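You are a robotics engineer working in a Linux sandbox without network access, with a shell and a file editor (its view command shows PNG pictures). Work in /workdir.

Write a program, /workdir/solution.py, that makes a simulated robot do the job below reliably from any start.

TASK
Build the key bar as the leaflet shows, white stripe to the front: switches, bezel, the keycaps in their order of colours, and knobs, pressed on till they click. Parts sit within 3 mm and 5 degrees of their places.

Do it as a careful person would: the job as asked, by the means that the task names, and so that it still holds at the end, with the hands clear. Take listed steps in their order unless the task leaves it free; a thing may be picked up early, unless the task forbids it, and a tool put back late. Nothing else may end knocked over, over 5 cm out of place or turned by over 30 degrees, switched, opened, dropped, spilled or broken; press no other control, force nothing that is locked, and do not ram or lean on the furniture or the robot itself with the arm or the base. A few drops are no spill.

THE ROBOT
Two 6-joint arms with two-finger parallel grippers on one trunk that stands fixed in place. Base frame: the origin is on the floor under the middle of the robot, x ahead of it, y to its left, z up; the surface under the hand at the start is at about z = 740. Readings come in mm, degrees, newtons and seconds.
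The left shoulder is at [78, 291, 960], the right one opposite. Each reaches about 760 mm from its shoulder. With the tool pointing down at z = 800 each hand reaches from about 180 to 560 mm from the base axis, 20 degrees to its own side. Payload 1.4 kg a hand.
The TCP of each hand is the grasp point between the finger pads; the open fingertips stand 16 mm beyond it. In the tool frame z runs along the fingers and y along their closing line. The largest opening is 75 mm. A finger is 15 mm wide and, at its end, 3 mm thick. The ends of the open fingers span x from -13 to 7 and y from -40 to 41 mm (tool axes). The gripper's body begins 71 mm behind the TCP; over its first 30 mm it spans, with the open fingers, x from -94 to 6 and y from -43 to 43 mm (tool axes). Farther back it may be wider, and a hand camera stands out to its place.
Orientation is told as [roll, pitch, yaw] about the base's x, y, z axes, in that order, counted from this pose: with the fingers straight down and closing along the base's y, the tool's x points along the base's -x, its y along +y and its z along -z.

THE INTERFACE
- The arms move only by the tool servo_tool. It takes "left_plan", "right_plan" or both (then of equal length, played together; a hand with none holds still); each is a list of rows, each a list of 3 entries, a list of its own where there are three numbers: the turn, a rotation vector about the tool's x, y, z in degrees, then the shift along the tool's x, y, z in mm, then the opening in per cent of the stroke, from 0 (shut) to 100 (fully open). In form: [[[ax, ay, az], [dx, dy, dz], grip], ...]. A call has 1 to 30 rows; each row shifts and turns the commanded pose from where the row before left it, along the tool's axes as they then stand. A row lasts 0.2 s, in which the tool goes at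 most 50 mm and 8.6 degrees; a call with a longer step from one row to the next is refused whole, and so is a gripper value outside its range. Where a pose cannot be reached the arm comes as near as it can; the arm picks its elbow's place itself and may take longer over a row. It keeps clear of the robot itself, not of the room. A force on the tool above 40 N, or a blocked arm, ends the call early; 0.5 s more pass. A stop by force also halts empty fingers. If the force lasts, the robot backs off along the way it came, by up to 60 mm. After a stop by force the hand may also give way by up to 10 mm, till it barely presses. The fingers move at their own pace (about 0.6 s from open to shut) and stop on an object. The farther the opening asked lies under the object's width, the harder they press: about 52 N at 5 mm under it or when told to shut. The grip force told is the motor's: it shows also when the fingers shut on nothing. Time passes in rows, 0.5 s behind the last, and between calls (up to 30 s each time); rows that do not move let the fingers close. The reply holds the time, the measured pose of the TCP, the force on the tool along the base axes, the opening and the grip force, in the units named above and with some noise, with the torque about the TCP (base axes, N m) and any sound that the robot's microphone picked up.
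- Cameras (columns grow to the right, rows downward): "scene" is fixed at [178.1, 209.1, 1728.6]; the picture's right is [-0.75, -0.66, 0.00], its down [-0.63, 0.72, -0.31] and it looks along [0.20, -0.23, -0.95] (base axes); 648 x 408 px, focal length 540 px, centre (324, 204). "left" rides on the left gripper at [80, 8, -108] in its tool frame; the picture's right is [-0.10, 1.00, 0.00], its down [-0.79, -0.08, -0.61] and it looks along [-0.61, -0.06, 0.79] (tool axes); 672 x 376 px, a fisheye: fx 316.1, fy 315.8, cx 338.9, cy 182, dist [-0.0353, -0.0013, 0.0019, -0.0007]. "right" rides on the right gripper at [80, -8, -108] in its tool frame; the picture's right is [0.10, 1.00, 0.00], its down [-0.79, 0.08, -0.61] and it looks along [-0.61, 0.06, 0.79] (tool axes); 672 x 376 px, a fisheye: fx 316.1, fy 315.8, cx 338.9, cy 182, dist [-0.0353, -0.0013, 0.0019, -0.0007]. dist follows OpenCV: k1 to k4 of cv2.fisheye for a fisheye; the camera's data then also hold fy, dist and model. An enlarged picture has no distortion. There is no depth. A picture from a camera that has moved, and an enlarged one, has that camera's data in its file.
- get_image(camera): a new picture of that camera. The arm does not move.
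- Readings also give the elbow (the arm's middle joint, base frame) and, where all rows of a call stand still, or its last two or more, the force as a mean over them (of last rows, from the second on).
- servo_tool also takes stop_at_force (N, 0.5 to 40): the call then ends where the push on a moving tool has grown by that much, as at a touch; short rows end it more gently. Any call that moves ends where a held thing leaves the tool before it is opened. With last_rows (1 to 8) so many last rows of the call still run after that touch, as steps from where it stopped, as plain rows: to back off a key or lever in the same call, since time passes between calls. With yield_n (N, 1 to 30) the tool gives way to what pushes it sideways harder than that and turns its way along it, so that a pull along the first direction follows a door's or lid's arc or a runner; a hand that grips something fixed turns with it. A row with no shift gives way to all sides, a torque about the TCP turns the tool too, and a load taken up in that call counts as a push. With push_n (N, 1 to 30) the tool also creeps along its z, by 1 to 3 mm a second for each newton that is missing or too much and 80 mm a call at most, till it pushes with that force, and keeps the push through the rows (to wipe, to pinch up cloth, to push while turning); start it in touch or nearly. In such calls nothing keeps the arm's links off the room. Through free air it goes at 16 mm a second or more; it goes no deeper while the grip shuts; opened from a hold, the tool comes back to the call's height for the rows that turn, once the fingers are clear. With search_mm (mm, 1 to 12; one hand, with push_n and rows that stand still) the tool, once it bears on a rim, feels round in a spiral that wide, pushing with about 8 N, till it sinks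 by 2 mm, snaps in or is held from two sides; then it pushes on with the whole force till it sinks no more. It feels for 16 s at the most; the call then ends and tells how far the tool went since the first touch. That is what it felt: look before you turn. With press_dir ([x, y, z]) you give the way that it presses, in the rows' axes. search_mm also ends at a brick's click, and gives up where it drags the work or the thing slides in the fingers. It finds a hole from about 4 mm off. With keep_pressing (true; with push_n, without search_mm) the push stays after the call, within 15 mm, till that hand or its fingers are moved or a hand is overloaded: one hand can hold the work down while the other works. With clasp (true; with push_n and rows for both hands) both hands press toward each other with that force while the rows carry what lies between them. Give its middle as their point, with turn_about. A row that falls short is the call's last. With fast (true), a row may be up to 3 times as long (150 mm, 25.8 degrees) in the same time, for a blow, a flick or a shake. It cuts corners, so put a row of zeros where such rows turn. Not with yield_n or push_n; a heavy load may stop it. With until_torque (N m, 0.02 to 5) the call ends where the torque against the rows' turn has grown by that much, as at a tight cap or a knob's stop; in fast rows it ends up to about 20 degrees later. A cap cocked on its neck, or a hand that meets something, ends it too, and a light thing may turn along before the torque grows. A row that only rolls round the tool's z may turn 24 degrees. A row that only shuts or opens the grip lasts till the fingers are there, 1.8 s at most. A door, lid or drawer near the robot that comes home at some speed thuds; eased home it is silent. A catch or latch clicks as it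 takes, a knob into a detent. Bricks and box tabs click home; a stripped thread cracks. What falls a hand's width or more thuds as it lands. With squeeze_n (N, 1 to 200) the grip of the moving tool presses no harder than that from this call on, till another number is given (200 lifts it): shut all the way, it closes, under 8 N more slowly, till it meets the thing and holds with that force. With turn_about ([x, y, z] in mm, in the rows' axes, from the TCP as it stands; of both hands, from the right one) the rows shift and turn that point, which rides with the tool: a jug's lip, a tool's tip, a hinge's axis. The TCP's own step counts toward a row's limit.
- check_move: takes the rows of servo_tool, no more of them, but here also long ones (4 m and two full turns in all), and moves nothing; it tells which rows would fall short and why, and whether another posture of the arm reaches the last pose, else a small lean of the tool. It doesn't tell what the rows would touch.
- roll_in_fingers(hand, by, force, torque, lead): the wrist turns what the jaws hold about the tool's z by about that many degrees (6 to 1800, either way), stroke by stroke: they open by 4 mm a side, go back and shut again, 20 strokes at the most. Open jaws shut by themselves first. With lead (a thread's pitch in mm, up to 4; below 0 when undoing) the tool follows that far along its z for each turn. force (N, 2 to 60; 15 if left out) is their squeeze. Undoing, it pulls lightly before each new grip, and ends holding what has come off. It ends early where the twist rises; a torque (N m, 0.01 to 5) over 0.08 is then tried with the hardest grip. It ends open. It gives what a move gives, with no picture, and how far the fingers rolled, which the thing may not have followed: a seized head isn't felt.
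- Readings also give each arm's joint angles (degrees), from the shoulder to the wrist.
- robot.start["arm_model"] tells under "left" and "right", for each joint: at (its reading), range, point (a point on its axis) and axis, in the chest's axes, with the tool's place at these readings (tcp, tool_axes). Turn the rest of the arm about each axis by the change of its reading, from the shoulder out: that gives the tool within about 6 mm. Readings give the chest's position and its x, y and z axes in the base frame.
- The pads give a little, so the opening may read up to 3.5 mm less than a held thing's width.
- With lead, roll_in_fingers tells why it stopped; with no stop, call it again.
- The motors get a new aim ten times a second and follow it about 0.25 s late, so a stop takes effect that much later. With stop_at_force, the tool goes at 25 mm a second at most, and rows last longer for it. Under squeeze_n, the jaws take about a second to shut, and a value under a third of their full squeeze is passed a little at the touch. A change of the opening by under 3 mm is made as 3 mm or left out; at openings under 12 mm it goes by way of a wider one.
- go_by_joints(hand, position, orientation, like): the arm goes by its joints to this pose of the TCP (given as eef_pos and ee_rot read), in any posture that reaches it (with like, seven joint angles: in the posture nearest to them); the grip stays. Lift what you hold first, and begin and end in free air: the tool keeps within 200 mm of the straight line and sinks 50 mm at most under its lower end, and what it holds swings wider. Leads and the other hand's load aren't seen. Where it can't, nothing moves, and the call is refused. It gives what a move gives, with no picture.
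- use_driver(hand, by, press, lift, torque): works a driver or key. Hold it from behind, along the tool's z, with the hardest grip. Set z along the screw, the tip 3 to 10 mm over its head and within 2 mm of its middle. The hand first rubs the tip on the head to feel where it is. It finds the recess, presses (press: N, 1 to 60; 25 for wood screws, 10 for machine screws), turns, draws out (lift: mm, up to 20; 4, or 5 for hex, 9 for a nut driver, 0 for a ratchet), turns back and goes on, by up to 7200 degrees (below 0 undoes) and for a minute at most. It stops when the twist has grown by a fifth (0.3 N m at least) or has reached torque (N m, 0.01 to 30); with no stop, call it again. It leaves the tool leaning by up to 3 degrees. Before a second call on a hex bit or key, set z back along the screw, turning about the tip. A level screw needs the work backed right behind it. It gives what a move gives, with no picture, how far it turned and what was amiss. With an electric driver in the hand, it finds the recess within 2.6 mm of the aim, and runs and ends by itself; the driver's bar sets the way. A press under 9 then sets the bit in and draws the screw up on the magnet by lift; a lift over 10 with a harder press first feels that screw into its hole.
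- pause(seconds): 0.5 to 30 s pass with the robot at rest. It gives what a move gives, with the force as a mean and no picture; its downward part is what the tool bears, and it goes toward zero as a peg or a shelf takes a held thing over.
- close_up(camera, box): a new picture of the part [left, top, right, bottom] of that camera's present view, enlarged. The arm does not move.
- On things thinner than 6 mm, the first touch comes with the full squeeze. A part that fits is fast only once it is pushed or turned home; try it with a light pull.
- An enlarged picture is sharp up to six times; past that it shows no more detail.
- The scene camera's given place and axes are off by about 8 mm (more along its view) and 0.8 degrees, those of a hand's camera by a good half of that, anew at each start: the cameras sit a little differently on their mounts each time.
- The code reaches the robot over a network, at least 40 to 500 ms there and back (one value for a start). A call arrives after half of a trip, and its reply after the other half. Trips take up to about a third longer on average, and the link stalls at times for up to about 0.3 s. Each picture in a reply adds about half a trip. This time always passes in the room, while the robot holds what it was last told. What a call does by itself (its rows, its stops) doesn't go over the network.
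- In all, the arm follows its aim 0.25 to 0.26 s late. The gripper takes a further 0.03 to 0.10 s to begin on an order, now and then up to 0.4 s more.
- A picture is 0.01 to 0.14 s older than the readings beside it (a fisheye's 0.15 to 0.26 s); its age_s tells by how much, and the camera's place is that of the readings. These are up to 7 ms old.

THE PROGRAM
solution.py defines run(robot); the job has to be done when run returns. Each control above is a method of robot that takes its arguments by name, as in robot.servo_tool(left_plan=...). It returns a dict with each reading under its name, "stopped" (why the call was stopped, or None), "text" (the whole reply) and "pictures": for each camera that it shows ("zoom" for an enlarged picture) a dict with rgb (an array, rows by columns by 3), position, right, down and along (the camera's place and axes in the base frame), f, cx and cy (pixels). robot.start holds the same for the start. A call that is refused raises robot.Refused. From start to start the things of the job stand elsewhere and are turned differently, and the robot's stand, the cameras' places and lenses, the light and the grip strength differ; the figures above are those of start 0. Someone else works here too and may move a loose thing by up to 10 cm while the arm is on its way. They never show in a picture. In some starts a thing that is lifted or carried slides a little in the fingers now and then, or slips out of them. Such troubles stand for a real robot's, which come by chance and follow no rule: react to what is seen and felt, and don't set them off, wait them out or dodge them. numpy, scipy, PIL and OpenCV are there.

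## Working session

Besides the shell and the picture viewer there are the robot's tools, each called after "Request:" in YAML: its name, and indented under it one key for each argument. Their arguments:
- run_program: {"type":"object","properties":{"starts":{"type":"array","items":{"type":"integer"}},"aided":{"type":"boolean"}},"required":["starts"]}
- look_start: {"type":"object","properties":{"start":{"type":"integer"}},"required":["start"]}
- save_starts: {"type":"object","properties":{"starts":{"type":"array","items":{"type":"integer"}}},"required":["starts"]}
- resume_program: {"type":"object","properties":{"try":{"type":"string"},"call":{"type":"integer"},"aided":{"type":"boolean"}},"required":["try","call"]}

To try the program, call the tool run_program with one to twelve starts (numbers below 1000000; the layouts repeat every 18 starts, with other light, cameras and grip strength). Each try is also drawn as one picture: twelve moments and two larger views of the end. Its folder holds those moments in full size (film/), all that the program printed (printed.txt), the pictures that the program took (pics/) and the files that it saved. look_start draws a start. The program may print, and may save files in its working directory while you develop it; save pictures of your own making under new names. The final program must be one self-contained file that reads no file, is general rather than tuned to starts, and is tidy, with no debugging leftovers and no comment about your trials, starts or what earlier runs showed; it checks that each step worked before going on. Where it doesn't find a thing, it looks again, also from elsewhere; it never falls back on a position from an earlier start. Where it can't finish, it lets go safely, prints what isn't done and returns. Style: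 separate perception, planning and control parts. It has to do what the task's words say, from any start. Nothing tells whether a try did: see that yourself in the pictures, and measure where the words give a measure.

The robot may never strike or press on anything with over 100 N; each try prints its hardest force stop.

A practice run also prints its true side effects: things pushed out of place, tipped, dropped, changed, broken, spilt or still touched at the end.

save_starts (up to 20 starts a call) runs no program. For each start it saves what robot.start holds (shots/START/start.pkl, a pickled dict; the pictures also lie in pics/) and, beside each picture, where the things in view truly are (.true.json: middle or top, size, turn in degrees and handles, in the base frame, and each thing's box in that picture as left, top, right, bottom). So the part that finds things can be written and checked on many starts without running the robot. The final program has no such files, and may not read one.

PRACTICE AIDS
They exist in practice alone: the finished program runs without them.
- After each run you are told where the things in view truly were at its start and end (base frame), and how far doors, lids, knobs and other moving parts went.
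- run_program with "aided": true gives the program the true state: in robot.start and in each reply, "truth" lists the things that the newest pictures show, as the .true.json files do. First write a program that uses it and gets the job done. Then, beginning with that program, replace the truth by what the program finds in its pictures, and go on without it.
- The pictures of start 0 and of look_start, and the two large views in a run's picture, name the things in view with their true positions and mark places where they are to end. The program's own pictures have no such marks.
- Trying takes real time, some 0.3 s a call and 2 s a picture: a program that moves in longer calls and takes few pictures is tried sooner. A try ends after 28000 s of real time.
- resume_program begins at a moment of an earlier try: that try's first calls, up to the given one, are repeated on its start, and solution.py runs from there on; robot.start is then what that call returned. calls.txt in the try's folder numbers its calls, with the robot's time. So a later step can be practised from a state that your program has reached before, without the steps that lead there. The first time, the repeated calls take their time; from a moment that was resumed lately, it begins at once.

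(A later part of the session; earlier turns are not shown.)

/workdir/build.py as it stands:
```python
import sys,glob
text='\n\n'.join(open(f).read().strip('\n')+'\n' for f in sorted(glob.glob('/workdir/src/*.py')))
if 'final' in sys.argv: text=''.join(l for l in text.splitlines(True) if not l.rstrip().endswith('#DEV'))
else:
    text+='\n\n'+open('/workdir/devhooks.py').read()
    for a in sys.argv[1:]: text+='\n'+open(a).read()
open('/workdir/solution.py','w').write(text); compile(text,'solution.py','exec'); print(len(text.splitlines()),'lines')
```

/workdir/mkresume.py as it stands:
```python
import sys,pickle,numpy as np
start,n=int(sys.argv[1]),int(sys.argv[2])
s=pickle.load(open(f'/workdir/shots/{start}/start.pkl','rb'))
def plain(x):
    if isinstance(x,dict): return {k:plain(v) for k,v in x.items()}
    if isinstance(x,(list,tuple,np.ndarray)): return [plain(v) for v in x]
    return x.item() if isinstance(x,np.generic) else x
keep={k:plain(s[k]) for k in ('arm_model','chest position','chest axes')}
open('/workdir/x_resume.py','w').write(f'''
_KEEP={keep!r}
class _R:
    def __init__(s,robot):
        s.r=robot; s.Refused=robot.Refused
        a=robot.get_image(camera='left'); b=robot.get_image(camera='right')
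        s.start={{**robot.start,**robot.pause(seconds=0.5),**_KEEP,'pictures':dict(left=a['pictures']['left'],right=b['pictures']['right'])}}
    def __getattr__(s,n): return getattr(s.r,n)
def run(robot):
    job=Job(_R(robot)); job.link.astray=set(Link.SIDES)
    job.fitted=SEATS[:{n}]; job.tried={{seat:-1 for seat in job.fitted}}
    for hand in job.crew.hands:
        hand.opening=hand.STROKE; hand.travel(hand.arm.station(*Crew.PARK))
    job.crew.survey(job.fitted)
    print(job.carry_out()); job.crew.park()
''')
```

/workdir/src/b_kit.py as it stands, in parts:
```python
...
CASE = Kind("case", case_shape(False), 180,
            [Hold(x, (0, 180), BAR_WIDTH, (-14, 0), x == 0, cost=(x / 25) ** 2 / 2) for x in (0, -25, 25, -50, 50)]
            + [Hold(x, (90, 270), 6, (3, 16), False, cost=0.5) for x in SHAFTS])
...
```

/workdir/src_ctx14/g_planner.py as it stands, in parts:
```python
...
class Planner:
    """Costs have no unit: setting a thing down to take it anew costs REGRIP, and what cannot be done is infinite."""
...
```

```bash
cd /workdir; grep -n 'SETBACK\|TAKE\|PLAN\|SEAT\|work spot\|hoist\|held' runs/059_start126/log.txt | sed -n 1,40p | cut -c1-190; ls runs | tail -3
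```

```text
354:work spot [362.88 -11.05 760.  ] yaw -89.8 tilt 0.0 11.1 stay 11.1
355:SEAT 7 red keycap 609.5
356:TAKE case [362.88 -11.05 760.  ] yaw -89.8 tilt 0.0 right x 25 tilt 20 joints [ 39.63  38.34 107.7   21.9   73.99 -48.61]
373:   hoist short 7.4
374:   held [-0.36  0.02 -0.08  0.22 -0.2  -0.12] 0.68 1058 
375:   > 124_held
377:   held [-0.34  0.02 -0.06  0.17 -0.22 -0.11] 0.72 1112 
378:   > 125_held
381:   held [-0.33 -0.02  0.11  0.25  0.41  0.02] 0.74 1125 
382:   > 126_held
386:   held [-0.35 -0.04  0.25  0.24  0.92  0.03] 0.75 1142 
387:   > 127_held
397:SETBACK the case had to make way for the red keycap
400:work spot [334.39  -4.92 760.  ] yaw -90.0 tilt 0.0 12.5 stay 12.5
401:SEAT 7 red keycap 648.4
402:PLAN 6.8 stage [425.34   0.33 743.69] yaw -120.0 tilt 24.0
404:TAKE red keycap [404.1  -12.81 749.47] yaw -59.8 tilt 94.9 left x 0 tilt 40 joints [ 39.93  39.74 117.21 -15.25  82.41  -7.46]
415:   hoist short 2.0
416:   held [-0.04  0.02 -0.08  0.66 -0.59  0.2 ] 0.95 41 
417:   > 131_held
419:   held [-0.01  0.01 -0.05  0.65 -0.5   0.21] 0.99 43 
420:   > 132_held
423:   held [-0.04  0.01 -0.06  0.68 -0.28  0.16] 1.0 43 
424:   > 133_held
431:PLAN 0.1 last [334.41  42.71 766.6 ] yaw -90.0 tilt 0.0
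432:TAKE red keycap [426.54   0.55 740.  ] yaw -120.0 tilt 0.0 left x 0 tilt 0 joints [ 44.02  62.99  62.83  55.4   88.85 -75.96]
449:   hoist short 2.8
450:   held [-0.1   0.    0.03  0.36 -0.12  0.07] 0.98 46 
451:   > 138_held
456:   held [-0.22  0.02  0.12  0.36  0.02  0.09] 1.0 47 
457:   > 140_held
462:   held [-0.17  0.03  0.04  0.46  0.12  0.2 ] 1.0 47 
463:   > 142_held
474:SEAT 8 orange keycap 725.2
475:PLAN 0.7 last [332.17  23.61 766.8 ] yaw 90.3 tilt 0.7
477:TAKE orange keycap [ 322.73 -233.01  740.  ] yaw -3.6 tilt 0.0 right x 0 tilt 0 joints [ 12.19  30.45 125.14  25.62  89.8   15.82]
493:   hoist short -0.0
494:   held [ 0.05  0.01 -0.01 -0.02  0.11 -0.48] 0.98 45 
495:   > 148_held
500:   held [-0.1  -0.07  0.07 -0.27  0.09 -0.89] 0.74 34 
057_start169
057_start171
059_start126
```

View /workdir/runs/059_start126/film.png

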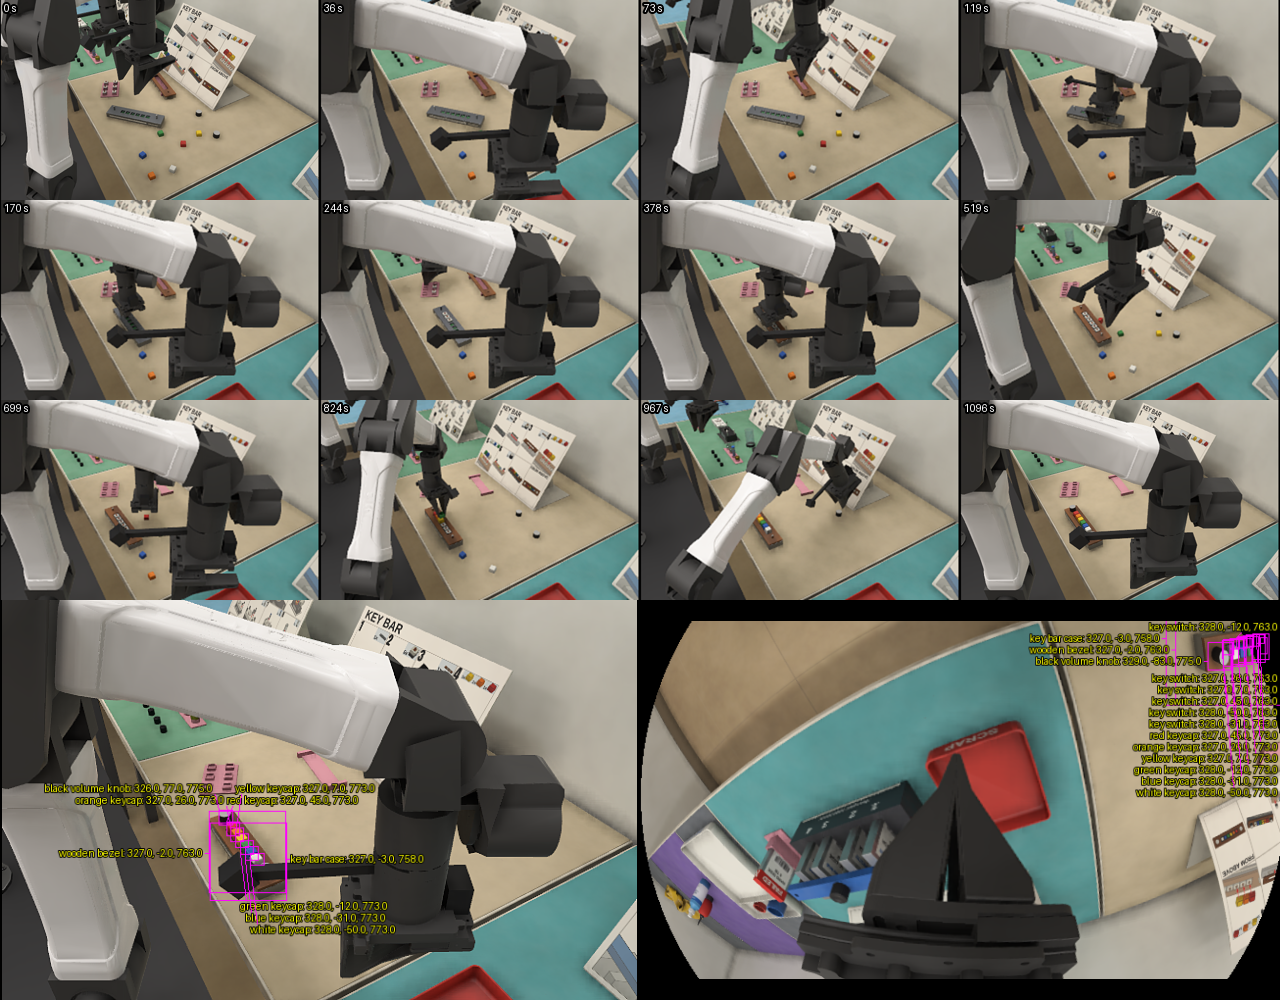

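```bash
cd /workdir; python3 mkresume.py 126 7; cat >> x_resume.py <<'EOF'
_gf=Planner.grips_for
def _only50(self,thing,*without):
    g=_gf(self,thing,*without)
    return [x for x in g if abs(x.hold.x)==50] if thing.kind is CASE else g
Planner.grips_for=_only50
EOF
python3 build.py x_resume.py; grep -n 'left the tool' runs/054_start94/log.txt | head; sed -n 318,332p runs/054_start94/calls.txt
```

```text
2601 lines
813:      511.4 r n29 [365.   48.6 821.5] F [-1. -1. -0.] w 0.0 ['stopped in row 29 (right hand): the held thing left the tool; the commanded pose is now the measured one']
814:SETBACK the right arm stopped in row 29 (right hand): the held thing left the tool; the commanded pose is now the measured one
318 496.7 s servo_tool
319 497.1 s close_up
320 500.4 s servo_tool
321 500.8 s close_up
322 502.5 s servo_tool
323 504.0 s servo_tool
324 504.4 s close_up
325 511.4 s servo_tool
326 512.7 s servo_tool
327 514.2 s servo_tool
328 515.6 s servo_tool
329 516.7 s go_by_joints
330 520.4 s servo_tool
331 520.9 s get_image
332 521.8 s close_up
```

Request:
resume_program:
  try: "057_start126"
  call: 278

```text
start 126: the program ran to its end; ended at 1087 s after 412 calls; force stops 0; side effects: none; picture: runs/060_start126/film.png
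truly, at the start (base frame, mm): key bar case middle [389.0, 25.0, 758.0], turned -47.0 degrees; wooden bezel middle [574.0, 166.0, 756.0], turned -97.0 degrees; key switch middle [377.0, 280.0, 755.0], turned -116.0 degrees; key switch middle [361.0, 248.0, 755.0], turned -116.0 degrees; key switch middle [346.0, 216.0, 755.0], turned -116.0 degrees; key switch middle [411.0, 264.0, 755.0], turned -116.0 degrees; key switch middle [395.0, 232.0, 755.0], turned -116.0 degrees; key switch middle [380.0, 199.0, 755.0], turned -116.0 degrees; red keycap middle [464.0, -169.0, 746.0], turned -122.0 degrees; orange keycap middle [317.0, -228.0, 746.0], turned 87.0 degrees; yellow keycap middle [536.0, -155.0, 746.0], turned -117.0 degrees; green keycap middle [425.0, -92.0, 746.0], turned -96.0 degrees; blue keycap middle [330.0, -147.0, 746.0], turned -76.0 degrees; white keycap middle [381.0, -238.0, 746.0], turned -57.0 degrees; black volume knob middle [597.0, -71.0, 748.0], turned -78.0 degrees; black volume knob middle [581.0, -190.0, 748.0], turned -119.0 degrees
truly, at the end (base frame, mm): key bar case middle [332.0, 3.0, 758.0], turned -89.0 degrees; wooden bezel middle [332.0, 3.0, 763.0], turned -89.0 degrees; key switch middle [332.0, -7.0, 763.0], turned -179.0 degrees; key switch middle [332.0, 31.0, 763.0], turned -179.0 degrees; key switch middle [332.0, 12.0, 763.0], turned -89.0 degrees; key switch middle [331.0, 50.0, 763.0], turned -179.0 degrees; key switch middle [333.0, -45.0, 763.0], turned 91.0 degrees; key switch middle [332.0, -26.0, 763.0], turned -89.0 degrees; red keycap middle [331.0, 50.0, 773.0], turned 91.0 degrees; orange keycap middle [332.0, 31.0, 773.0], turned -179.0 degrees; yellow keycap middle [332.0, 12.0, 773.0], turned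 0.0 degrees; green keycap middle [332.0, -7.0, 773.0], turned 1.0 degrees; blue keycap middle [332.0, -26.0, 773.0], turned 0.0 degrees; white keycap middle [333.0, -45.0, 773.0], turned 91.0 degrees; black volume knob middle [333.0, -77.0, 775.0], turned 81.0 degrees; black volume knob middle [331.0, 83.0, 775.0], turned -148.0 degrees
Setback: the case had to make way for the red keycap.
True
```

```bash
cd /workdir; grep -n 'SETBACK\|TAKE\|PLAN\|SEAT\|work spot\|hoist\|held \[\|set down\|touch' runs/060_start126/log.txt | sed -n 1,18p | cut -c1-190; python3 mkresume.py 94 9 && python3 build.py x_resume.py
```

```text
356:work spot [362.61 -14.1  760.  ] yaw -89.8 tilt 0.0 10.8 stay 10.8
357:SEAT 7 red keycap 604.1
359:TAKE case [362.61 -14.1  760.  ] yaw -89.8 tilt 0.0 left x -50 tilt 0 joints [ 44.86  50.59  85.51  44.9   88.91 -44.9 ]
376:   hoist short 8.7
377:   held [ 0.12  0.05 -0.19  0.36  0.39  0.01] 0.8 850 
380:   held [ 0.14  0.04 -0.3   0.29  0.54 -0.  ] 0.8 845 
384:   held [ 0.12  0.06 -0.17  0.27  0.36  0.01] 0.8 847 
386:   set down [-2.11  3.89  2.45  0.57  0.28  0.19] -0.5
389:   held [0.12 0.07 0.02 0.27 0.05 0.03] 0.78 828 
391:   set down [ 0.3   0.63  1.12 -0.14 -0.11  0.08] -2.2
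394:   touch down [ 0.4   0.94  0.83 -0.15 -0.11  0.18] -1.7
400:SETBACK the case had to make way for the red keycap
403:work spot [336.52  -0.42 760.  ] yaw -89.7 tilt 0.0 12.2 stay 12.2
404:SEAT 7 red keycap 645.7
405:PLAN 6.8 stage [425.34   0.33 743.69] yaw -120.0 tilt 24.0
406:TAKE red keycap [403.64 -12.22 749.45] yaw -58.5 tilt 94.9 left x 0 tilt 40 joints [ 39.95  39.2  117.43 -15.14  82.52  -7.41]
417:   hoist short 1.7
418:   held [ 0.32  0.01  0.25  0.46  0.01 -0.21] 0.95 38 
2596 lines
```

Request:
resume_program:
  try: "054_start94"
  call: 330

```text
start 94: the program ran to its end; ended at 1079 s after 321 calls; force stops 0; side effects: none; picture: runs/061_start94/film.png
truly, at the start (base frame, mm): key bar case middle [445.0, 63.0, 758.0], turned -59.0 degrees; wooden bezel middle [573.0, 211.0, 756.0], turned -99.0 degrees; key switch middle [344.0, 305.0, 755.0], turned -69.0 degrees; key switch middle [357.0, 271.0, 755.0], turned -69.0 degrees; key switch middle [370.0, 238.0, 755.0], turned -69.0 degrees; key switch middle [379.0, 319.0, 755.0], turned -69.0 degrees; key switch middle [392.0, 285.0, 755.0], turned -69.0 degrees; key switch middle [405.0, 252.0, 755.0], turned -69.0 degrees; red keycap middle [481.0, -174.0, 746.0], turned -81.0 degrees; orange keycap middle [422.0, -205.0, 746.0], turned -107.0 degrees; yellow keycap middle [470.0, -94.0, 746.0], turned -63.0 degrees; green keycap middle [407.0, -155.0, 746.0], turned -125.0 degrees; blue keycap middle [298.0, 54.0, 746.0], turned -164.0 degrees; white keycap middle [360.0, -117.0, 746.0], turned -79.0 degrees; black volume knob middle [571.0, -72.0, 748.0], turned -85.0 degrees; black volume knob middle [559.0, -126.0, 748.0], turned -98.0 degrees
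truly, at the end (base frame, mm): key bar case middle [368.0, 35.0, 758.0], turned -89.0 degrees; wooden bezel middle [368.0, 35.0, 763.0], turned -89.0 degrees; key switch middle [368.0, 25.0, 763.0], turned -89.0 degrees; key switch middle [368.0, 44.0, 763.0], turned -90.0 degrees; key switch middle [369.0, -13.0, 763.0], turned -89.0 degrees; key switch middle [368.0, 6.0, 763.0], turned -90.0 degrees; red keycap middle [368.0, 83.0, 773.0], turned 1.0 degrees; orange keycap middle [368.0, 64.0, 773.0], turned 1.0 degrees; yellow keycap middle [368.0, 44.0, 773.0], turned 90.0 degrees; green keycap middle [368.0, 25.0, 773.0], turned -90.0 degrees; blue keycap middle [368.0, 6.0, 773.0], turned 90.0 degrees; white keycap middle [369.0, -13.0, 773.0], turned 0.0 degrees; black volume knob middle [369.0, -45.0, 775.0], turned 90.0 degrees; black volume knob middle [367.0, 115.0, 775.0], turned 74.0 degrees; hard disk middle [426.0, -536.0, 804.0], turned -90.0 degrees; black thumb nut middle [336.0, 545.0, 747.0], turned -90.0 degrees
True
```

```bash
cd /workdir; python3 build.py; awk 'length>120 && !/#DEV/ {print FILENAME": "FNR": "length}' src/*.py; grep -n 'TAKE\|SETBACK' runs/061_start94/log.txt | head -5 | cut -c1-170
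```

```text
2580 lines
276:TAKE yellow keycap [462.68  42.38 749.4 ] yaw -137.2 tilt 94.8 left x 0 tilt -20 joints [21.89 83.97 23.86 83.16 71.99 59.65]
327:TAKE yellow keycap [467.86  63.41 740.  ] yaw -105.9 tilt 0.0 left x 0 tilt 0 joints [ 35.71  62.49  62.77  55.59  89.2  -70.15]
375:TAKE green keycap [ 408.99 -159.85  740.  ] yaw 54.4 tilt 0.0 right x 0 tilt 0 joints [ 25.85  47.69  92.81  40.51  89.38 -28.52]
419:TAKE blue keycap [300.04  51.98 740.  ] yaw -74.2 tilt 0.0 left x 0 tilt 0 joints [ 40.4   39.61 107.06  34.14  89.14  56.22]
457:TAKE white keycap [ 361.   -120.96  740.  ] yaw -79.1 tilt 0.0 right x 0 tilt 0 joints [ 29.22  43.88 100.08  37.    89.32  18.28]
```

Request:
run_program:
  starts: [180,181,182,183,184,185,186,187,188,189,190,191]

```text
start 180: the program ran to its end; ended at 942 s after 535 calls; force stops 0; side effects: none; picture: runs/062_start180/film.png
truly, at the start (base frame, mm): key bar case middle [389.0, 25.0, 758.0], turned -47.0 degrees; wooden bezel middle [574.0, 166.0, 756.0], turned -97.0 degrees; key switch middle [377.0, 280.0, 755.0], turned -116.0 degrees; key switch middle [361.0, 248.0, 755.0], turned -116.0 degrees; key switch middle [346.0, 216.0, 755.0], turned -116.0 degrees; key switch middle [411.0, 264.0, 755.0], turned -116.0 degrees; key switch middle [395.0, 232.0, 755.0], turned -116.0 degrees; key switch middle [380.0, 199.0, 755.0], turned -116.0 degrees; red keycap middle [464.0, -169.0, 746.0], turned -122.0 degrees; orange keycap middle [317.0, -228.0, 746.0], turned 87.0 degrees; yellow keycap middle [536.0, -155.0, 746.0], turned -117.0 degrees; green keycap middle [425.0, -92.0, 746.0], turned -96.0 degrees; blue keycap middle [330.0, -147.0, 746.0], turned -76.0 degrees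; white keycap middle [381.0, -238.0, 746.0], turned -57.0 degrees; black volume knob middle [597.0, -71.0, 748.0], turned -78.0 degrees; black volume knob middle [581.0, -190.0, 748.0], turned -119.0 degrees
truly, at the end (base frame, mm): key bar case middle [369.0, 14.0, 758.0], turned -89.0 degrees; wooden bezel middle [368.0, 14.0, 763.0], turned -90.0 degrees; key switch middle [368.0, 42.0, 763.0], turned -179.0 degrees; key switch middle [368.0, 61.0, 763.0], turned -180.0 degrees; key switch middle [369.0, 23.0, 763.0], turned -180.0 degrees; key switch middle [369.0, 4.0, 763.0], turned 91.0 degrees; key switch middle [369.0, -15.0, 763.0], turned 90.0 degrees; key switch middle [369.0, -34.0, 763.0], turned -179.0 degrees; red keycap middle [368.0, 61.0, 773.0], turned -89.0 degrees; orange keycap middle [368.0, 42.0, 773.0], turned -179.0 degrees; yellow keycap middle [369.0, 23.0, 773.0], turned 1.0 degrees; green keycap middle [369.0, 4.0, 773.0], turned 1.0 degrees; blue keycap middle [369.0, -15.0, 773.0], turned 1.0 degrees; white keycap middle [369.0, -34.0, 773.0], turned 90.0 degrees; black volume knob middle [369.0, -66.0, 775.0], turned 175.0 degrees; black volume knob middle [368.0, 94.0, 775.0], turned 63.0 degrees
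Setback: the white keycap is not where it was.
The key bar is built.

start 181: the program ran to its end; ended at 738 s after 581 calls; force stops 0; side effects: none; picture: runs/062_start181/film.png
truly, at the start (base frame, mm): key bar case middle [389.0, -55.0, 758.0], turned -101.0 degrees; wooden bezel middle [530.0, -17.0, 756.0], turned -83.0 degrees; key switch middle [397.0, 193.0, 755.0], turned -57.0 degrees; key switch middle [416.0, 163.0, 755.0], turned -57.0 degrees; key switch middle [436.0, 132.0, 755.0], turned -57.0 degrees; key switch middle [428.0, 213.0, 755.0], turned -57.0 degrees; key switch middle [448.0, 183.0, 755.0], turned -57.0 degrees; key switch middle [468.0, 153.0, 755.0], turned -57.0 degrees; red keycap middle [478.0, -342.0, 746.0], turned -171.0 degrees; orange keycap middle [530.0, -306.0, 746.0], turned -92.0 degrees; yellow keycap middle [286.0, -83.0, 746.0], turned -88.0 degrees; green keycap middle [454.0, -206.0, 746.0], turned -112.0 degrees; blue keycap middle [408.0, -221.0, 746.0], turned -119.0 degrees; white keycap middle [322.0, -238.0, 746.0], turned -87.0 degrees; black volume knob middle [476.0, -246.0, 748.0], turned -95.0 degrees; black volume knob middle [538.0, -231.0, 748.0], turned -74.0 degrees
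truly, at the end (base frame, mm): key bar case middle [361.0, -17.0, 758.0], turned -90.0 degrees; wooden bezel middle [361.0, -18.0, 763.0], turned -90.0 degrees; key switch middle [361.0, -65.0, 763.0], turned -90.0 degrees; key switch middle [361.0, -27.0, 763.0], turned -90.0 degrees; key switch middle [361.0, -46.0, 763.0], turned -90.0 degrees; key switch middle [361.0, -8.0, 763.0], turned 180.0 degrees; key switch middle [361.0, 11.0, 763.0], turned -89.0 degrees; key switch middle [361.0, 30.0, 763.0], turned -90.0 degrees; red keycap middle [361.0, 30.0, 773.0], turned 0.0 degrees; orange keycap middle [361.0, 11.0, 773.0], turned 91.0 degrees; yellow keycap middle [361.0, -8.0, 773.0], turned -90.0 degrees; green keycap middle [361.0, -27.0, 773.0], turned 1.0 degrees; blue keycap middle [361.0, -46.0, 773.0], turned 0.0 degrees; white keycap middle [361.0, -65.0, 773.0], turned 89.0 degrees; black volume knob middle [360.0, 63.0, 775.0], turned 36.0 degrees; black volume knob middle [361.0, -97.0, 775.0], turned -69.0 degrees
Setback: the bezel is not where it was.
The key bar is built.

start 182: the program ran to its end; ended at 859 s after 606 calls; force stops 0; side effects: none; picture: runs/062_start182/film.png
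truly, at the start (base frame, mm): key bar case middle [431.0, -13.0, 758.0], turned -150.0 degrees; wooden bezel middle [600.0, 173.0, 756.0], turned -98.0 degrees; key switch middle [464.0, 190.0, 755.0], turned -81.0 degrees; key switch middle [469.0, 155.0, 755.0], turned -81.0 degrees; key switch middle [475.0, 119.0, 755.0], turned -81.0 degrees; key switch middle [501.0, 196.0, 755.0], turned -81.0 degrees; key switch middle [507.0, 161.0, 755.0], turned -81.0 degrees; key switch middle [512.0, 125.0, 755.0], turned -81.0 degrees; red keycap middle [394.0, -223.0, 746.0], turned -70.0 degrees; orange keycap middle [548.0, -281.0, 746.0], turned -47.0 degrees; yellow keycap middle [541.0, -196.0, 746.0], turned -94.0 degrees; green keycap middle [374.0, -157.0, 746.0], turned -98.0 degrees; blue keycap middle [335.0, -124.0, 746.0], turned -99.0 degrees; white keycap middle [403.0, -301.0, 746.0], turned -93.0 degrees; black volume knob middle [506.0, -120.0, 748.0], turned -103.0 degrees; black volume knob middle [611.0, -228.0, 748.0], turned 166.0 degrees
truly, at the end (base frame, mm): key bar case middle [382.0, 6.0, 758.0], turned -90.0 degrees; wooden bezel middle [381.0, 6.0, 763.0], turned 90.0 degrees; key switch middle [382.0, 34.0, 763.0], turned -90.0 degrees; key switch middle [382.0, 15.0, 763.0], turned -90.0 degrees; key switch middle [382.0, -4.0, 763.0], turned -89.0 degrees; key switch middle [382.0, 53.0, 763.0], turned -90.0 degrees; key switch middle [382.0, -23.0, 763.0], turned -90.0 degrees; key switch middle [382.0, -42.0, 763.0], turned -90.0 degrees; red keycap middle [382.0, 53.0, 773.0], turned 91.0 degrees; orange keycap middle [382.0, 34.0, 773.0], turned 90.0 degrees; yellow keycap middle [382.0, 15.0, 773.0], turned -90.0 degrees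; green keycap middle [382.0, -4.0, 773.0], turned 0.0 degrees; blue keycap middle [382.0, -23.0, 773.0], turned -89.0 degrees; white keycap middle [382.0, -42.0, 773.0], turned 91.0 degrees; black volume knob middle [381.0, 86.0, 775.0], turned -105.0 degrees; black volume knob middle [382.0, -74.0, 775.0], turned 76.0 degrees
Setback: the left arm stopped in row 9 (left hand): the held thing left the tool; the commanded pose is now the measured one.
Setback: the red keycap is not where it was.
The key bar is built.

start 183: the program ran to its end; ended at 739 s after 540 calls; force stops 0; side effects: none; picture: runs/062_start183/film.png
truly, at the start (base frame, mm): key bar case middle [579.0, 9.0, 758.0], turned -147.0 degrees; wooden bezel middle [620.0, 215.0, 756.0], turned -88.0 degrees; key switch middle [412.0, 290.0, 755.0], turned -70.0 degrees; key switch middle [425.0, 256.0, 755.0], turned -70.0 degrees; key switch middle [437.0, 222.0, 755.0], turned -70.0 degrees; key switch middle [448.0, 303.0, 755.0], turned -70.0 degrees; key switch middle [461.0, 269.0, 755.0], turned -70.0 degrees; key switch middle [473.0, 235.0, 755.0], turned -70.0 degrees; red keycap middle [453.0, -50.0, 746.0], turned -113.0 degrees; orange keycap middle [360.0, -144.0, 746.0], turned 99.0 degrees; yellow keycap middle [522.0, -123.0, 746.0], turned -103.0 degrees; green keycap middle [467.0, -165.0, 746.0], turned -65.0 degrees; blue keycap middle [531.0, -161.0, 746.0], turned -63.0 degrees; white keycap middle [352.0, -240.0, 746.0], turned -77.0 degrees; black volume knob middle [646.0, -114.0, 748.0], turned -109.0 degrees; black volume knob middle [587.0, -165.0, 748.0], turned 76.0 degrees
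truly, at the end (base frame, mm): key bar case middle [379.0, 4.0, 758.0], turned -91.0 degrees; wooden bezel middle [379.0, 4.0, 763.0], turned -91.0 degrees; key switch middle [378.0, -44.0, 763.0], turned -91.0 degrees; key switch middle [380.0, 52.0, 763.0], turned -92.0 degrees; key switch middle [379.0, 33.0, 763.0], turned -91.0 degrees; key switch middle [379.0, 14.0, 763.0], turned -91.0 degrees; key switch middle [378.0, -25.0, 763.0], turned -91.0 degrees; key switch middle [379.0, -6.0, 763.0], turned -92.0 degrees; red keycap middle [380.0, 52.0, 773.0], turned 89.0 degrees; orange keycap middle [379.0, 33.0, 773.0], turned 179.0 degrees; yellow keycap middle [379.0, 14.0, 773.0], turned -91.0 degrees; green keycap middle [379.0, -6.0, 773.0], turned 89.0 degrees; blue keycap middle [378.0, -25.0, 773.0], turned -91.0 degrees; white keycap middle [378.0, -44.0, 773.0], turned 90.0 degrees; black volume knob middle [377.0, -76.0, 775.0], turned 136.0 degrees; black volume knob middle [380.0, 84.0, 775.0], turned -17.0 degrees
The key bar is built.

start 184: the program ran to its end; ended at 838 s after 493 calls; force stops 0; side effects: none; picture: runs/062_start184/film.png
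truly, at the start (base frame, mm): key bar case middle [445.0, 63.0, 758.0], turned -59.0 degrees; wooden bezel middle [573.0, 211.0, 756.0], turned -99.0 degrees; key switch middle [344.0, 305.0, 755.0], turned -69.0 degrees; key switch middle [357.0, 271.0, 755.0], turned -69.0 degrees; key switch middle [370.0, 238.0, 755.0], turned -69.0 degrees; key switch middle [379.0, 319.0, 755.0], turned -69.0 degrees; key switch middle [392.0, 285.0, 755.0], turned -69.0 degrees; key switch middle [405.0, 252.0, 755.0], turned -69.0 degrees; red keycap middle [481.0, -174.0, 746.0], turned -81.0 degrees; orange keycap middle [422.0, -205.0, 746.0], turned -107.0 degrees; yellow keycap middle [470.0, -94.0, 746.0], turned -63.0 degrees; green keycap middle [407.0, -155.0, 746.0], turned -125.0 degrees; blue keycap middle [298.0, 54.0, 746.0], turned -164.0 degrees; white keycap middle [360.0, -117.0, 746.0], turned -79.0 degrees; black volume knob middle [571.0, -72.0, 748.0], turned -85.0 degrees; black volume knob middle [559.0, -126.0, 748.0], turned -98.0 degrees
truly, at the end (base frame, mm): key bar case middle [364.0, 33.0, 758.0], turned -90.0 degrees; wooden bezel middle [364.0, 34.0, 763.0], turned -90.0 degrees; key switch middle [364.0, 24.0, 763.0], turned -90.0 degrees; key switch middle [364.0, 43.0, 763.0], turned -90.0 degrees; key switch middle [364.0, 81.0, 763.0], turned -89.0 degrees; key switch middle [364.0, -14.0, 763.0], turned 180.0 degrees; key switch middle [364.0, 5.0, 763.0], turned -90.0 degrees; key switch middle [364.0, 62.0, 763.0], turned -90.0 degrees; red keycap middle [364.0, 81.0, 773.0], turned 1.0 degrees; orange keycap middle [364.0, 62.0, 773.0], turned 0.0 degrees; yellow keycap middle [364.0, 43.0, 773.0], turned 90.0 degrees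; green keycap middle [364.0, 24.0, 773.0], turned 0.0 degrees; blue keycap middle [364.0, 5.0, 773.0], turned 90.0 degrees; white keycap middle [364.0, -14.0, 773.0], turned 1.0 degrees; black volume knob middle [364.0, -47.0, 775.0], turned -16.0 degrees; black volume knob middle [364.0, 113.0, 775.0], turned 73.0 degrees
The key bar is built.

start 185: the program ran to its end; ended at 956 s after 585 calls; force stops 0; side effects: none; picture: runs/062_start185/film.png
truly, at the start (base frame, mm): key bar case middle [525.0, 18.0, 758.0], turned -107.0 degrees; wooden bezel middle [660.0, 197.0, 756.0], turned -97.0 degrees; key switch middle [479.0, 253.0, 755.0], turned -91.0 degrees; key switch middle [478.0, 217.0, 755.0], turned -91.0 degrees; key switch middle [477.0, 181.0, 755.0], turned -91.0 degrees; key switch middle [517.0, 253.0, 755.0], turned -91.0 degrees; key switch middle [516.0, 217.0, 755.0], turned -91.0 degrees; key switch middle [512.0, 150.0, 748.0], turned 67.0 degrees; red keycap middle [374.0, -76.0, 746.0], turned -100.0 degrees; orange keycap middle [588.0, -198.0, 746.0], turned -96.0 degrees; yellow keycap middle [389.0, -27.0, 746.0], turned -65.0 degrees; green keycap middle [396.0, -136.0, 746.0], turned -65.0 degrees; blue keycap middle [494.0, -128.0, 746.0], turned -116.0 degrees; white keycap middle [530.0, -223.0, 746.0], turned -134.0 degrees; black volume knob middle [637.0, -67.0, 748.0], turned -94.0 degrees; black volume knob middle [576.0, -246.0, 748.0], turned -66.0 degrees
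truly, at the end (base frame, mm): key bar case middle [406.0, 32.0, 758.0], turned -89.0 degrees; wooden bezel middle [405.0, 32.0, 763.0], turned -89.0 degrees; key switch middle [405.0, 41.0, 763.0], turned -89.0 degrees; key switch middle [405.0, 60.0, 763.0], turned -89.0 degrees; key switch middle [405.0, 79.0, 763.0], turned -88.0 degrees; key switch middle [406.0, 22.0, 763.0], turned -89.0 degrees; key switch middle [406.0, 3.0, 763.0], turned -88.0 degrees; key switch middle [407.0, -16.0, 763.0], turned 91.0 degrees; red keycap middle [405.0, 79.0, 773.0], turned -179.0 degrees; orange keycap middle [405.0, 60.0, 773.0], turned 2.0 degrees; yellow keycap middle [405.0, 41.0, 773.0], turned -178.0 degrees; green keycap middle [406.0, 22.0, 773.0], turned 91.0 degrees; blue keycap middle [406.0, 3.0, 773.0], turned 1.0 degrees; white keycap middle [407.0, -16.0, 773.0], turned 1.0 degrees; black volume knob middle [407.0, -48.0, 775.0], turned -117.0 degrees; black volume knob middle [404.0, 112.0, 775.0], turned 128.0 degrees
The key bar is built.

start 186: the program ran to its end; ended at 856 s after 561 calls; force stops 1, the hardest at 51 N; side effects: none; picture: runs/062_start186/film.png
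truly, at the start (base frame, mm): key bar case middle [588.0, -38.0, 758.0], turned -7.0 degrees; wooden bezel middle [647.0, 121.0, 756.0], turned -70.0 degrees; key switch middle [517.0, 239.0, 755.0], turned -123.0 degrees; key switch middle [498.0, 209.0, 755.0], turned -123.0 degrees; key switch middle [478.0, 179.0, 755.0], turned -123.0 degrees; key switch middle [549.0, 218.0, 755.0], turned -123.0 degrees; key switch middle [530.0, 188.0, 755.0], turned -123.0 degrees; key switch middle [510.0, 158.0, 755.0], turned -123.0 degrees; red keycap middle [559.0, -124.0, 746.0], turned 49.0 degrees; orange keycap middle [405.0, -143.0, 746.0], turned -87.0 degrees; yellow keycap middle [420.0, -73.0, 746.0], turned 74.0 degrees; green keycap middle [545.0, -209.0, 746.0], turned -82.0 degrees; blue keycap middle [486.0, -177.0, 746.0], turned -88.0 degrees; white keycap middle [541.0, -164.0, 746.0], turned -99.0 degrees; black volume knob middle [681.0, -110.0, 748.0], turned -109.0 degrees; black volume knob middle [669.0, -156.0, 748.0], turned -103.0 degrees
truly, at the end (base frame, mm): key bar case middle [395.0, 10.0, 758.0], turned -90.0 degrees; wooden bezel middle [395.0, 10.0, 763.0], turned -90.0 degrees; key switch middle [395.0, 20.0, 763.0], turned 90.0 degrees; key switch middle [395.0, 58.0, 763.0], turned 90.0 degrees; key switch middle [395.0, 39.0, 763.0], turned -180.0 degrees; key switch middle [395.0, -38.0, 763.0], turned 91.0 degrees; key switch middle [395.0, -19.0, 763.0], turned 90.0 degrees; key switch middle [395.0, 1.0, 763.0], turned 91.0 degrees; red keycap middle [395.0, 58.0, 773.0], turned 91.0 degrees; orange keycap middle [395.0, 39.0, 773.0], turned 0.0 degrees; yellow keycap middle [395.0, 20.0, 773.0], turned -180.0 degrees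; green keycap middle [395.0, 1.0, 773.0], turned 91.0 degrees; blue keycap middle [395.0, -19.0, 773.0], turned 0.0 degrees; white keycap middle [395.0, -38.0, 773.0], turned -89.0 degrees; black volume knob middle [396.0, -70.0, 775.0], turned 60.0 degrees; black volume knob middle [395.0, 90.0, 775.0], turned -8.0 degrees
The key bar is built.

start 187: the program ran to its end; ended at 1186 s after 758 calls; force stops 0; side effects: none; picture: runs/062_start187/film.png
truly, at the start (base frame, mm): key bar case middle [324.0, 235.0, 758.0], turned -91.0 degrees; wooden bezel middle [555.0, 299.0, 756.0], turned -96.0 degrees; key switch middle [423.0, 344.0, 755.0], turned -100.0 degrees; key switch middle [417.0, 308.0, 755.0], turned -100.0 degrees; key switch middle [396.0, 242.0, 748.0], turned -3.0 degrees; key switch middle [460.0, 337.0, 755.0], turned -100.0 degrees; key switch middle [454.0, 302.0, 755.0], turned -100.0 degrees; key switch middle [448.0, 266.0, 755.0], turned -100.0 degrees; red keycap middle [481.0, 34.0, 746.0], turned -82.0 degrees; orange keycap middle [561.0, -37.0, 746.0], turned -82.0 degrees; yellow keycap middle [512.0, -46.0, 746.0], turned -65.0 degrees; green keycap middle [529.0, 20.0, 746.0], turned -125.0 degrees; blue keycap middle [314.0, 38.0, 746.0], turned 27.0 degrees; white keycap middle [442.0, -157.0, 746.0], turned -108.0 degrees; black volume knob middle [418.0, 37.0, 748.0], turned -75.0 degrees; black volume knob middle [640.0, -91.0, 748.0], turned -103.0 degrees
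truly, at the end (base frame, mm): key bar case middle [354.0, 164.0, 758.0], turned -92.0 degrees; wooden bezel middle [354.0, 164.0, 763.0], turned 88.0 degrees; key switch middle [355.0, 212.0, 763.0], turned 178.0 degrees; key switch middle [353.0, 135.0, 763.0], turned 178.0 degrees; key switch middle [352.0, 116.0, 763.0], turned -2.0 degrees; key switch middle [354.0, 173.0, 763.0], turned 179.0 degrees; key switch middle [355.0, 193.0, 763.0], turned 178.0 degrees; key switch middle [353.0, 154.0, 763.0], turned -93.0 degrees; red keycap middle [355.0, 212.0, 773.0], turned -92.0 degrees; orange keycap middle [355.0, 193.0, 773.0], turned 88.0 degrees; yellow keycap middle [354.0, 173.0, 773.0], turned 178.0 degrees; green keycap middle [353.0, 154.0, 773.0], turned 177.0 degrees; blue keycap middle [353.0, 135.0, 773.0], turned -2.0 degrees; white keycap middle [352.0, 116.0, 773.0], turned -1.0 degrees; black volume knob middle [356.0, 244.0, 775.0], turned 144.0 degrees; black volume knob middle [351.0, 84.0, 775.0], turned 136.0 degrees
Setback: the case is not where it was.
Setback: the fingers shut at 10.8 mm, not on the switch.
Setback: the fingers shut at 10.6 mm, not on the switch.
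Setback: the fingers shut at 10.6 mm, not on the switch.
Setback: the left arm stopped in row 3 (left hand): the held thing left the tool; the commanded pose is now the measured one.
The key bar is built.

start 188: the program ran to its end; ended at 1539 s after 1008 calls; force stops 0; side effects: keys case on the floor; keys holder on the floor; keys switch0 on the floor; keys switch1 on the floor; keys switch2 on the floor; keys switch3 on the floor; picture: runs/062_start188/film.png
truly, at the start (base frame, mm): key bar case middle [523.0, -30.0, 758.0], turned 25.0 degrees; wooden bezel middle [627.0, 217.0, 756.0], turned -97.0 degrees; key switch middle [380.0, 156.0, 755.0], turned -88.0 degrees; key switch middle [381.0, 120.0, 755.0], turned -88.0 degrees; key switch middle [383.0, 84.0, 755.0], turned -88.0 degrees; key switch middle [418.0, 157.0, 755.0], turned -88.0 degrees; key switch middle [419.0, 121.0, 755.0], turned -88.0 degrees; key switch middle [420.0, 85.0, 755.0], turned -88.0 degrees; red keycap middle [396.0, -195.0, 746.0], turned -77.0 degrees; orange keycap middle [525.0, -279.0, 746.0], turned -13.0 degrees; yellow keycap middle [527.0, -126.0, 746.0], turned -125.0 degrees; green keycap middle [589.0, -194.0, 746.0], turned -83.0 degrees; blue keycap middle [425.0, -150.0, 746.0], turned -125.0 degrees; white keycap middle [583.0, -252.0, 746.0], turned -111.0 degrees; black volume knob middle [593.0, -148.0, 748.0], turned -143.0 degrees; black volume knob middle [613.0, -295.0, 748.0], turned 6.0 degrees
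truly, at the end (base frame, mm): key bar case middle [468.0, -35.0, 18.0], turned -23.0 degrees; wooden bezel middle [468.0, -35.0, 23.0], turned -23.0 degrees; key switch middle [424.0, -16.0, 23.0], turned -23.0 degrees; red keycap middle [424.0, -16.0, 33.0], turned -23.0 degrees; orange keycap middle [442.0, -23.0, 33.0], turned -24.0 degrees; yellow keycap middle [459.0, -31.0, 33.0], turned 157.0 degrees; green keycap middle [477.0, -38.0, 33.0], turned 157.0 degrees; blue keycap middle [494.0, -46.0, 33.0], turned 157.0 degrees; white keycap middle [512.0, -53.0, 33.0], turned -113.0 degrees; black volume knob middle [395.0, -3.0, 35.0], turned 11.0 degrees; black volume knob middle [435.0, -29.0, 748.0], turned -70.0 degrees; black thumb nut middle [436.0, 445.0, 747.0], turned -90.0 degrees; black thumb nut middle [436.0, 495.0, 747.0], turned -90.0 degrees; black thumb nut middle [436.0, 545.0, 747.0], turned -90.0 degrees; brass fill screw middle [516.0, 448.0, 757.0], turned -90.0 degrees; blue strainer middle [516.0, 496.0, 773.0], turned -90.0 degrees
Setback: the left arm stopped in row 5 (left hand): the held thing left the tool; the commanded pose is now the measured one.
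Setback: the knob did not come down on the table.
Setback: the case was not found.
Setback: the case was not found.
Setback: the case was not found.
Not done: knob

start 189: the program ran to its end; ended at 1041 s after 652 calls; force stops 0; side effects: none; picture: runs/062_start189/film.png
truly, at the start (base frame, mm): key bar case middle [688.0, -256.0, 758.0], turned 92.0 degrees; wooden bezel middle [737.0, 25.0, 756.0], turned -96.0 degrees; key switch middle [496.0, 60.0, 755.0], turned -82.0 degrees; key switch middle [501.0, 24.0, 755.0], turned -82.0 degrees; key switch middle [473.0, -6.0, 748.0], turned 79.0 degrees; key switch middle [533.0, 65.0, 755.0], turned -82.0 degrees; key switch middle [538.0, 30.0, 755.0], turned -82.0 degrees; key switch middle [543.0, -6.0, 755.0], turned -82.0 degrees; red keycap middle [379.0, -248.0, 746.0], turned -87.0 degrees; orange keycap middle [445.0, -280.0, 746.0], turned -118.0 degrees; yellow keycap middle [482.0, -112.0, 746.0], turned -80.0 degrees; green keycap middle [519.0, -204.0, 746.0], turned 99.0 degrees; blue keycap middle [415.0, -88.0, 746.0], turned -75.0 degrees; white keycap middle [453.0, -217.0, 746.0], turned -67.0 degrees; black volume knob middle [582.0, -230.0, 748.0], turned -125.0 degrees; black volume knob middle [582.0, -294.0, 748.0], turned -63.0 degrees
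truly, at the end (base frame, mm): key bar case middle [410.0, -84.0, 758.0], turned -90.0 degrees; wooden bezel middle [410.0, -84.0, 763.0], turned -90.0 degrees; key switch middle [410.0, -37.0, 763.0], turned -179.0 degrees; key switch middle [410.0, -56.0, 763.0], turned -180.0 degrees; key switch middle [410.0, -132.0, 763.0], turned -90.0 degrees; key switch middle [410.0, -75.0, 763.0], turned -90.0 degrees; key switch middle [410.0, -94.0, 763.0], turned -180.0 degrees; key switch middle [410.0, -113.0, 763.0], turned -91.0 degrees; red keycap middle [410.0, -37.0, 773.0], turned 0.0 degrees; orange keycap middle [410.0, -56.0, 773.0], turned 0.0 degrees; yellow keycap middle [410.0, -75.0, 773.0], turned -90.0 degrees; green keycap middle [410.0, -94.0, 773.0], turned 91.0 degrees; blue keycap middle [410.0, -113.0, 773.0], turned 0.0 degrees; white keycap middle [410.0, -132.0, 773.0], turned 90.0 degrees; black volume knob middle [410.0, -164.0, 775.0], turned 56.0 degrees; black volume knob middle [410.0, -4.0, 775.0], turned -72.0 degrees
Setback: the left arm stopped in row 3 (left hand): the held thing left the tool; the commanded pose is now the measured one.
The key bar is built.

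start 190: the program ran to its end; ended at 807 s after 553 calls; force stops 0; side effects: none; picture: runs/062_start190/film.png
truly, at the start (base frame, mm): key bar case middle [475.0, 155.0, 758.0], turned 159.0 degrees; wooden bezel middle [660.0, 362.0, 756.0], turned -96.0 degrees; key switch middle [548.0, 429.0, 755.0], turned -125.0 degrees; key switch middle [528.0, 400.0, 755.0], turned -125.0 degrees; key switch middle [507.0, 370.0, 755.0], turned -125.0 degrees; key switch middle [579.0, 408.0, 755.0], turned -125.0 degrees; key switch middle [559.0, 378.0, 755.0], turned -125.0 degrees; key switch middle [539.0, 348.0, 755.0], turned -125.0 degrees; red keycap middle [505.0, 33.0, 746.0], turned -69.0 degrees; orange keycap middle [586.0, -48.0, 746.0], turned -127.0 degrees; yellow keycap middle [409.0, 53.0, 746.0], turned -73.0 degrees; green keycap middle [528.0, -42.0, 746.0], turned -87.0 degrees; blue keycap middle [465.0, -28.0, 746.0], turned -72.0 degrees; white keycap middle [382.0, -3.0, 746.0], turned 97.0 degrees; black volume knob middle [631.0, 13.0, 748.0], turned -83.0 degrees; black volume knob middle [640.0, -79.0, 748.0], turned -113.0 degrees
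truly, at the end (base frame, mm): key bar case middle [406.0, 205.0, 758.0], turned -91.0 degrees; wooden bezel middle [406.0, 205.0, 763.0], turned -91.0 degrees; key switch middle [406.0, 196.0, 763.0], turned 180.0 degrees; key switch middle [406.0, 234.0, 763.0], turned 179.0 degrees; key switch middle [406.0, 253.0, 763.0], turned 179.0 degrees; red keycap middle [406.0, 253.0, 773.0], turned 179.0 degrees; orange keycap middle [406.0, 234.0, 773.0], turned -90.0 degrees; yellow keycap middle [406.0, 215.0, 773.0], turned 180.0 degrees; green keycap middle [406.0, 196.0, 773.0], turned 0.0 degrees; blue keycap middle [405.0, 177.0, 773.0], turned 179.0 degrees; white keycap middle [405.0, 158.0, 773.0], turned -1.0 degrees; black volume knob middle [405.0, 125.0, 775.0], turned -146.0 degrees; black volume knob middle [407.0, 285.0, 775.0], turned -42.0 degrees; black knurled nut middle [526.0, -552.0, 876.0], turned -90.0 degrees; blue hold-down bar middle [526.0, -552.0, 861.0], turned -90.0 degrees; hard disk middle [526.0, -486.0, 804.0], turned -90.0 degrees
The key bar is built.

start 191: the program ran to its end; ended at 784 s after 474 calls; force stops 0; side effects: none; picture: runs/062_start191/film.png
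truly, at the start (base frame, mm): key bar case middle [453.0, 18.0, 758.0], turned -117.0 degrees; wooden bezel middle [620.0, 131.0, 756.0], turned -93.0 degrees; key switch middle [423.0, 248.0, 755.0], turned -98.0 degrees; key switch middle [418.0, 213.0, 755.0], turned -98.0 degrees; key switch middle [413.0, 177.0, 755.0], turned -98.0 degrees; key switch middle [461.0, 243.0, 755.0], turned -98.0 degrees; key switch middle [455.0, 207.0, 755.0], turned -98.0 degrees; key switch middle [450.0, 172.0, 755.0], turned -98.0 degrees; red keycap middle [308.0, -234.0, 746.0], turned -116.0 degrees; orange keycap middle [546.0, -176.0, 746.0], turned -159.0 degrees; yellow keycap middle [426.0, -127.0, 746.0], turned 126.0 degrees; green keycap middle [343.0, -111.0, 746.0], turned -112.0 degrees; blue keycap middle [304.0, -54.0, 746.0], turned -97.0 degrees; white keycap middle [303.0, -181.0, 746.0], turned -108.0 degrees; black volume knob middle [569.0, -78.0, 748.0], turned -63.0 degrees; black volume knob middle [503.0, -122.0, 748.0], turned 69.0 degrees
truly, at the end (base frame, mm): key bar case middle [368.0, 31.0, 758.0], turned -90.0 degrees; wooden bezel middle [368.0, 32.0, 763.0], turned -90.0 degrees; key switch middle [368.0, 3.0, 763.0], turned -89.0 degrees; key switch middle [368.0, 41.0, 763.0], turned -89.0 degrees; key switch middle [368.0, 79.0, 763.0], turned -90.0 degrees; key switch middle [368.0, -16.0, 763.0], turned -90.0 degrees; key switch middle [368.0, 22.0, 763.0], turned 180.0 degrees; key switch middle [368.0, 60.0, 763.0], turned -90.0 degrees; red keycap middle [368.0, 79.0, 773.0], turned -90.0 degrees; orange keycap middle [368.0, 60.0, 773.0], turned -179.0 degrees; yellow keycap middle [368.0, 41.0, 773.0], turned -89.0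 degrees; green keycap middle [368.0, 22.0, 773.0], turned -89.0 degrees; blue keycap middle [368.0, 3.0, 773.0], turned 0.0 degrees; white keycap middle [368.0, -16.0, 773.0], turned 0.0 degrees; black volume knob middle [368.0, -49.0, 775.0], turned -111.0 degrees; black volume knob middle [367.0, 111.0, 775.0], turned 174.0 degrees
The key bar is built.
```

```bash
cd /workdir; grep -n 'SETBACK\|SEAT 1[345]\|TAKE knob' runs/062_start188/log.txt | cut -c1-200; n=$(grep -n 'left the tool' runs/062_start188/log.txt | head -1 | cut -d: -f1); sed -n "$((n-30)),$((n+6))p" runs/062_start188/log.txt | cut -c1-220
```

```text
1238:SEAT 13 knob 718.0
1241:TAKE knob [ 586.1  -143.62  740.  ] yaw -176.3 tilt 0.0 right x 0 tilt 20 joints [16.95 68.2  50.97 42.01 89.39 -1.7 ]
1273:TAKE knob [447.89   1.74 740.  ] yaw -134.7 tilt 0.0 left x 0 tilt 0 joints [ 43.08  62.45  62.    56.49  89.88 -91.61]
1327:SEAT 14 knob 787.7
1330:TAKE knob [ 609.03 -293.58  740.  ] yaw -21.3 tilt 0.0 right x 0 tilt 20 joints [ 1.41 67.88 51.48 41.92 92.93  7.14]
1361:TAKE knob [403.24 -45.81 740.  ] yaw -44.6 tilt 0.0 left x 0 tilt 0 joints [40.57 63.19 60.55 57.23 89.92 85.92]
1391:SETBACK the left arm stopped in row 5 (left hand): the held thing left the tool; the commanded pose is now the measured one
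1538:SEAT 14 knob 975.0
1546:TAKE knob [480.96 264.37 783.07] yaw -144.7 tilt 176.4 left x 0 tilt 30 joints [ 10.21  34.09 110.02  14.7  111.32  41.29]
1573:SETBACK the knob did not come down on the table
1716:SETBACK the case was not found
1830:SETBACK the case was not found
1945:SETBACK the case was not found
      819.5 r n17 [ 270.2 -423.5  967.4] F [ 1.  1. -0.] w 31.0 
TAKE knob [403.24 -45.81 740.  ] yaw -44.6 tilt 0.0 left x 0 tilt 0 joints [40.57 63.19 60.55 57.23 89.92 85.92]
      824.5 l n22 [408.  -60.4 801.3] F [-0.  0.  2.] w 35.0 
   located knob [-4.82 -7.6   1.99 -0.29 -0.38  0.  ] 0.96 143
   > 339_locate
      827.5 l n10 [406.  -61.  765.6] F [-2.  2.  0.] w 35.0 
      trim [-3.73  1.36 -1.6 ] [ 0.82  2.67 -3.76]
   located knob [-0.58  0.    0.46 -0.12 -0.08 -0.  ] 0.82 127
   > 340_locate
   pick miss [-0.91  3.62 -2.05  0.04  0.37 -0.22]
      830.4 l n10 [408.  -63.5 769.6] F [-4.  3.  0.] w 35.0 
      trim [0.02 1.44 1.82] [ 0.81  1.95 -4.67]
   located knob [-0.94  1.03 -0.39  0.04  0.11 -0.  ] 0.89 136
   > 341_locate
   pick miss [ 1.98  0.06  2.21 -0.38 -0.06 -0.28]
      833.3 l n10 [406.2 -63.  769.4] F [-3.  3.  0.] w 35.0 
      trim [-0.11  0.52  2.01] [ 0.86  1.69 -5.67]
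   located knob [-0.31 -0.22 -0.61  0.05  0.02 -0.  ] 0.89 136
   > 342_locate
   pick miss [ 0.59  0.77  2.62 -0.38 -0.07 -0.18]
      836.1 l n10 [406.8 -63.5 766.5] F [0. 0. 0.] w 35.0 
      trim [ 0.63  0.97 -0.29] [ 0.55  1.2  -5.53]
   located knob [ 0.72 -0.23  1.   -0.11 -0.06 -0.  ] 0.86 132
   > 343_locate
   pick miss [ 0.42  0.53 -1.29 -0.31 -0.   -0.19]
      837.6 l n1 [406.6 -63.5 766.3] F [ 0. -0.  0.] w 21.1 
      838.9 l n3 [405.5 -63.2 794.6] F [ 0. -0. -2.] w 21.1 
   hoist short 3.3
   held [ 0.07 -0.04 -0.25 -0.04  0.26  0.05] 0.83 91 
   > 344_held
      840.6 l n29 [415.4 -51.6 825.5] F [-1.  0.  1.] w 0.0 ['stopped in row 5 (left hand): the held thing left the tool; the commanded pose is now the measured one']
SETBACK the left arm stopped in row 5 (left hand): the held thing left the tool; the commanded pose is now the measured one
      841.9 l n2 [414.8 -51.6 824. ] F [ 3. -1.  0.] w 10.1 
      843.1 l n3 [415.2 -52.9 860.5] F [-1.  1. -0.] w 10.1 
      844.1 l n2 [416.6 -54.2 876.5] F [ 2. -2.  1.] w 0.0 
      847.8 l n11 [313.5 249.8 977.8] F [2. 0. 0.] w 0.0 
   > 345_view
```

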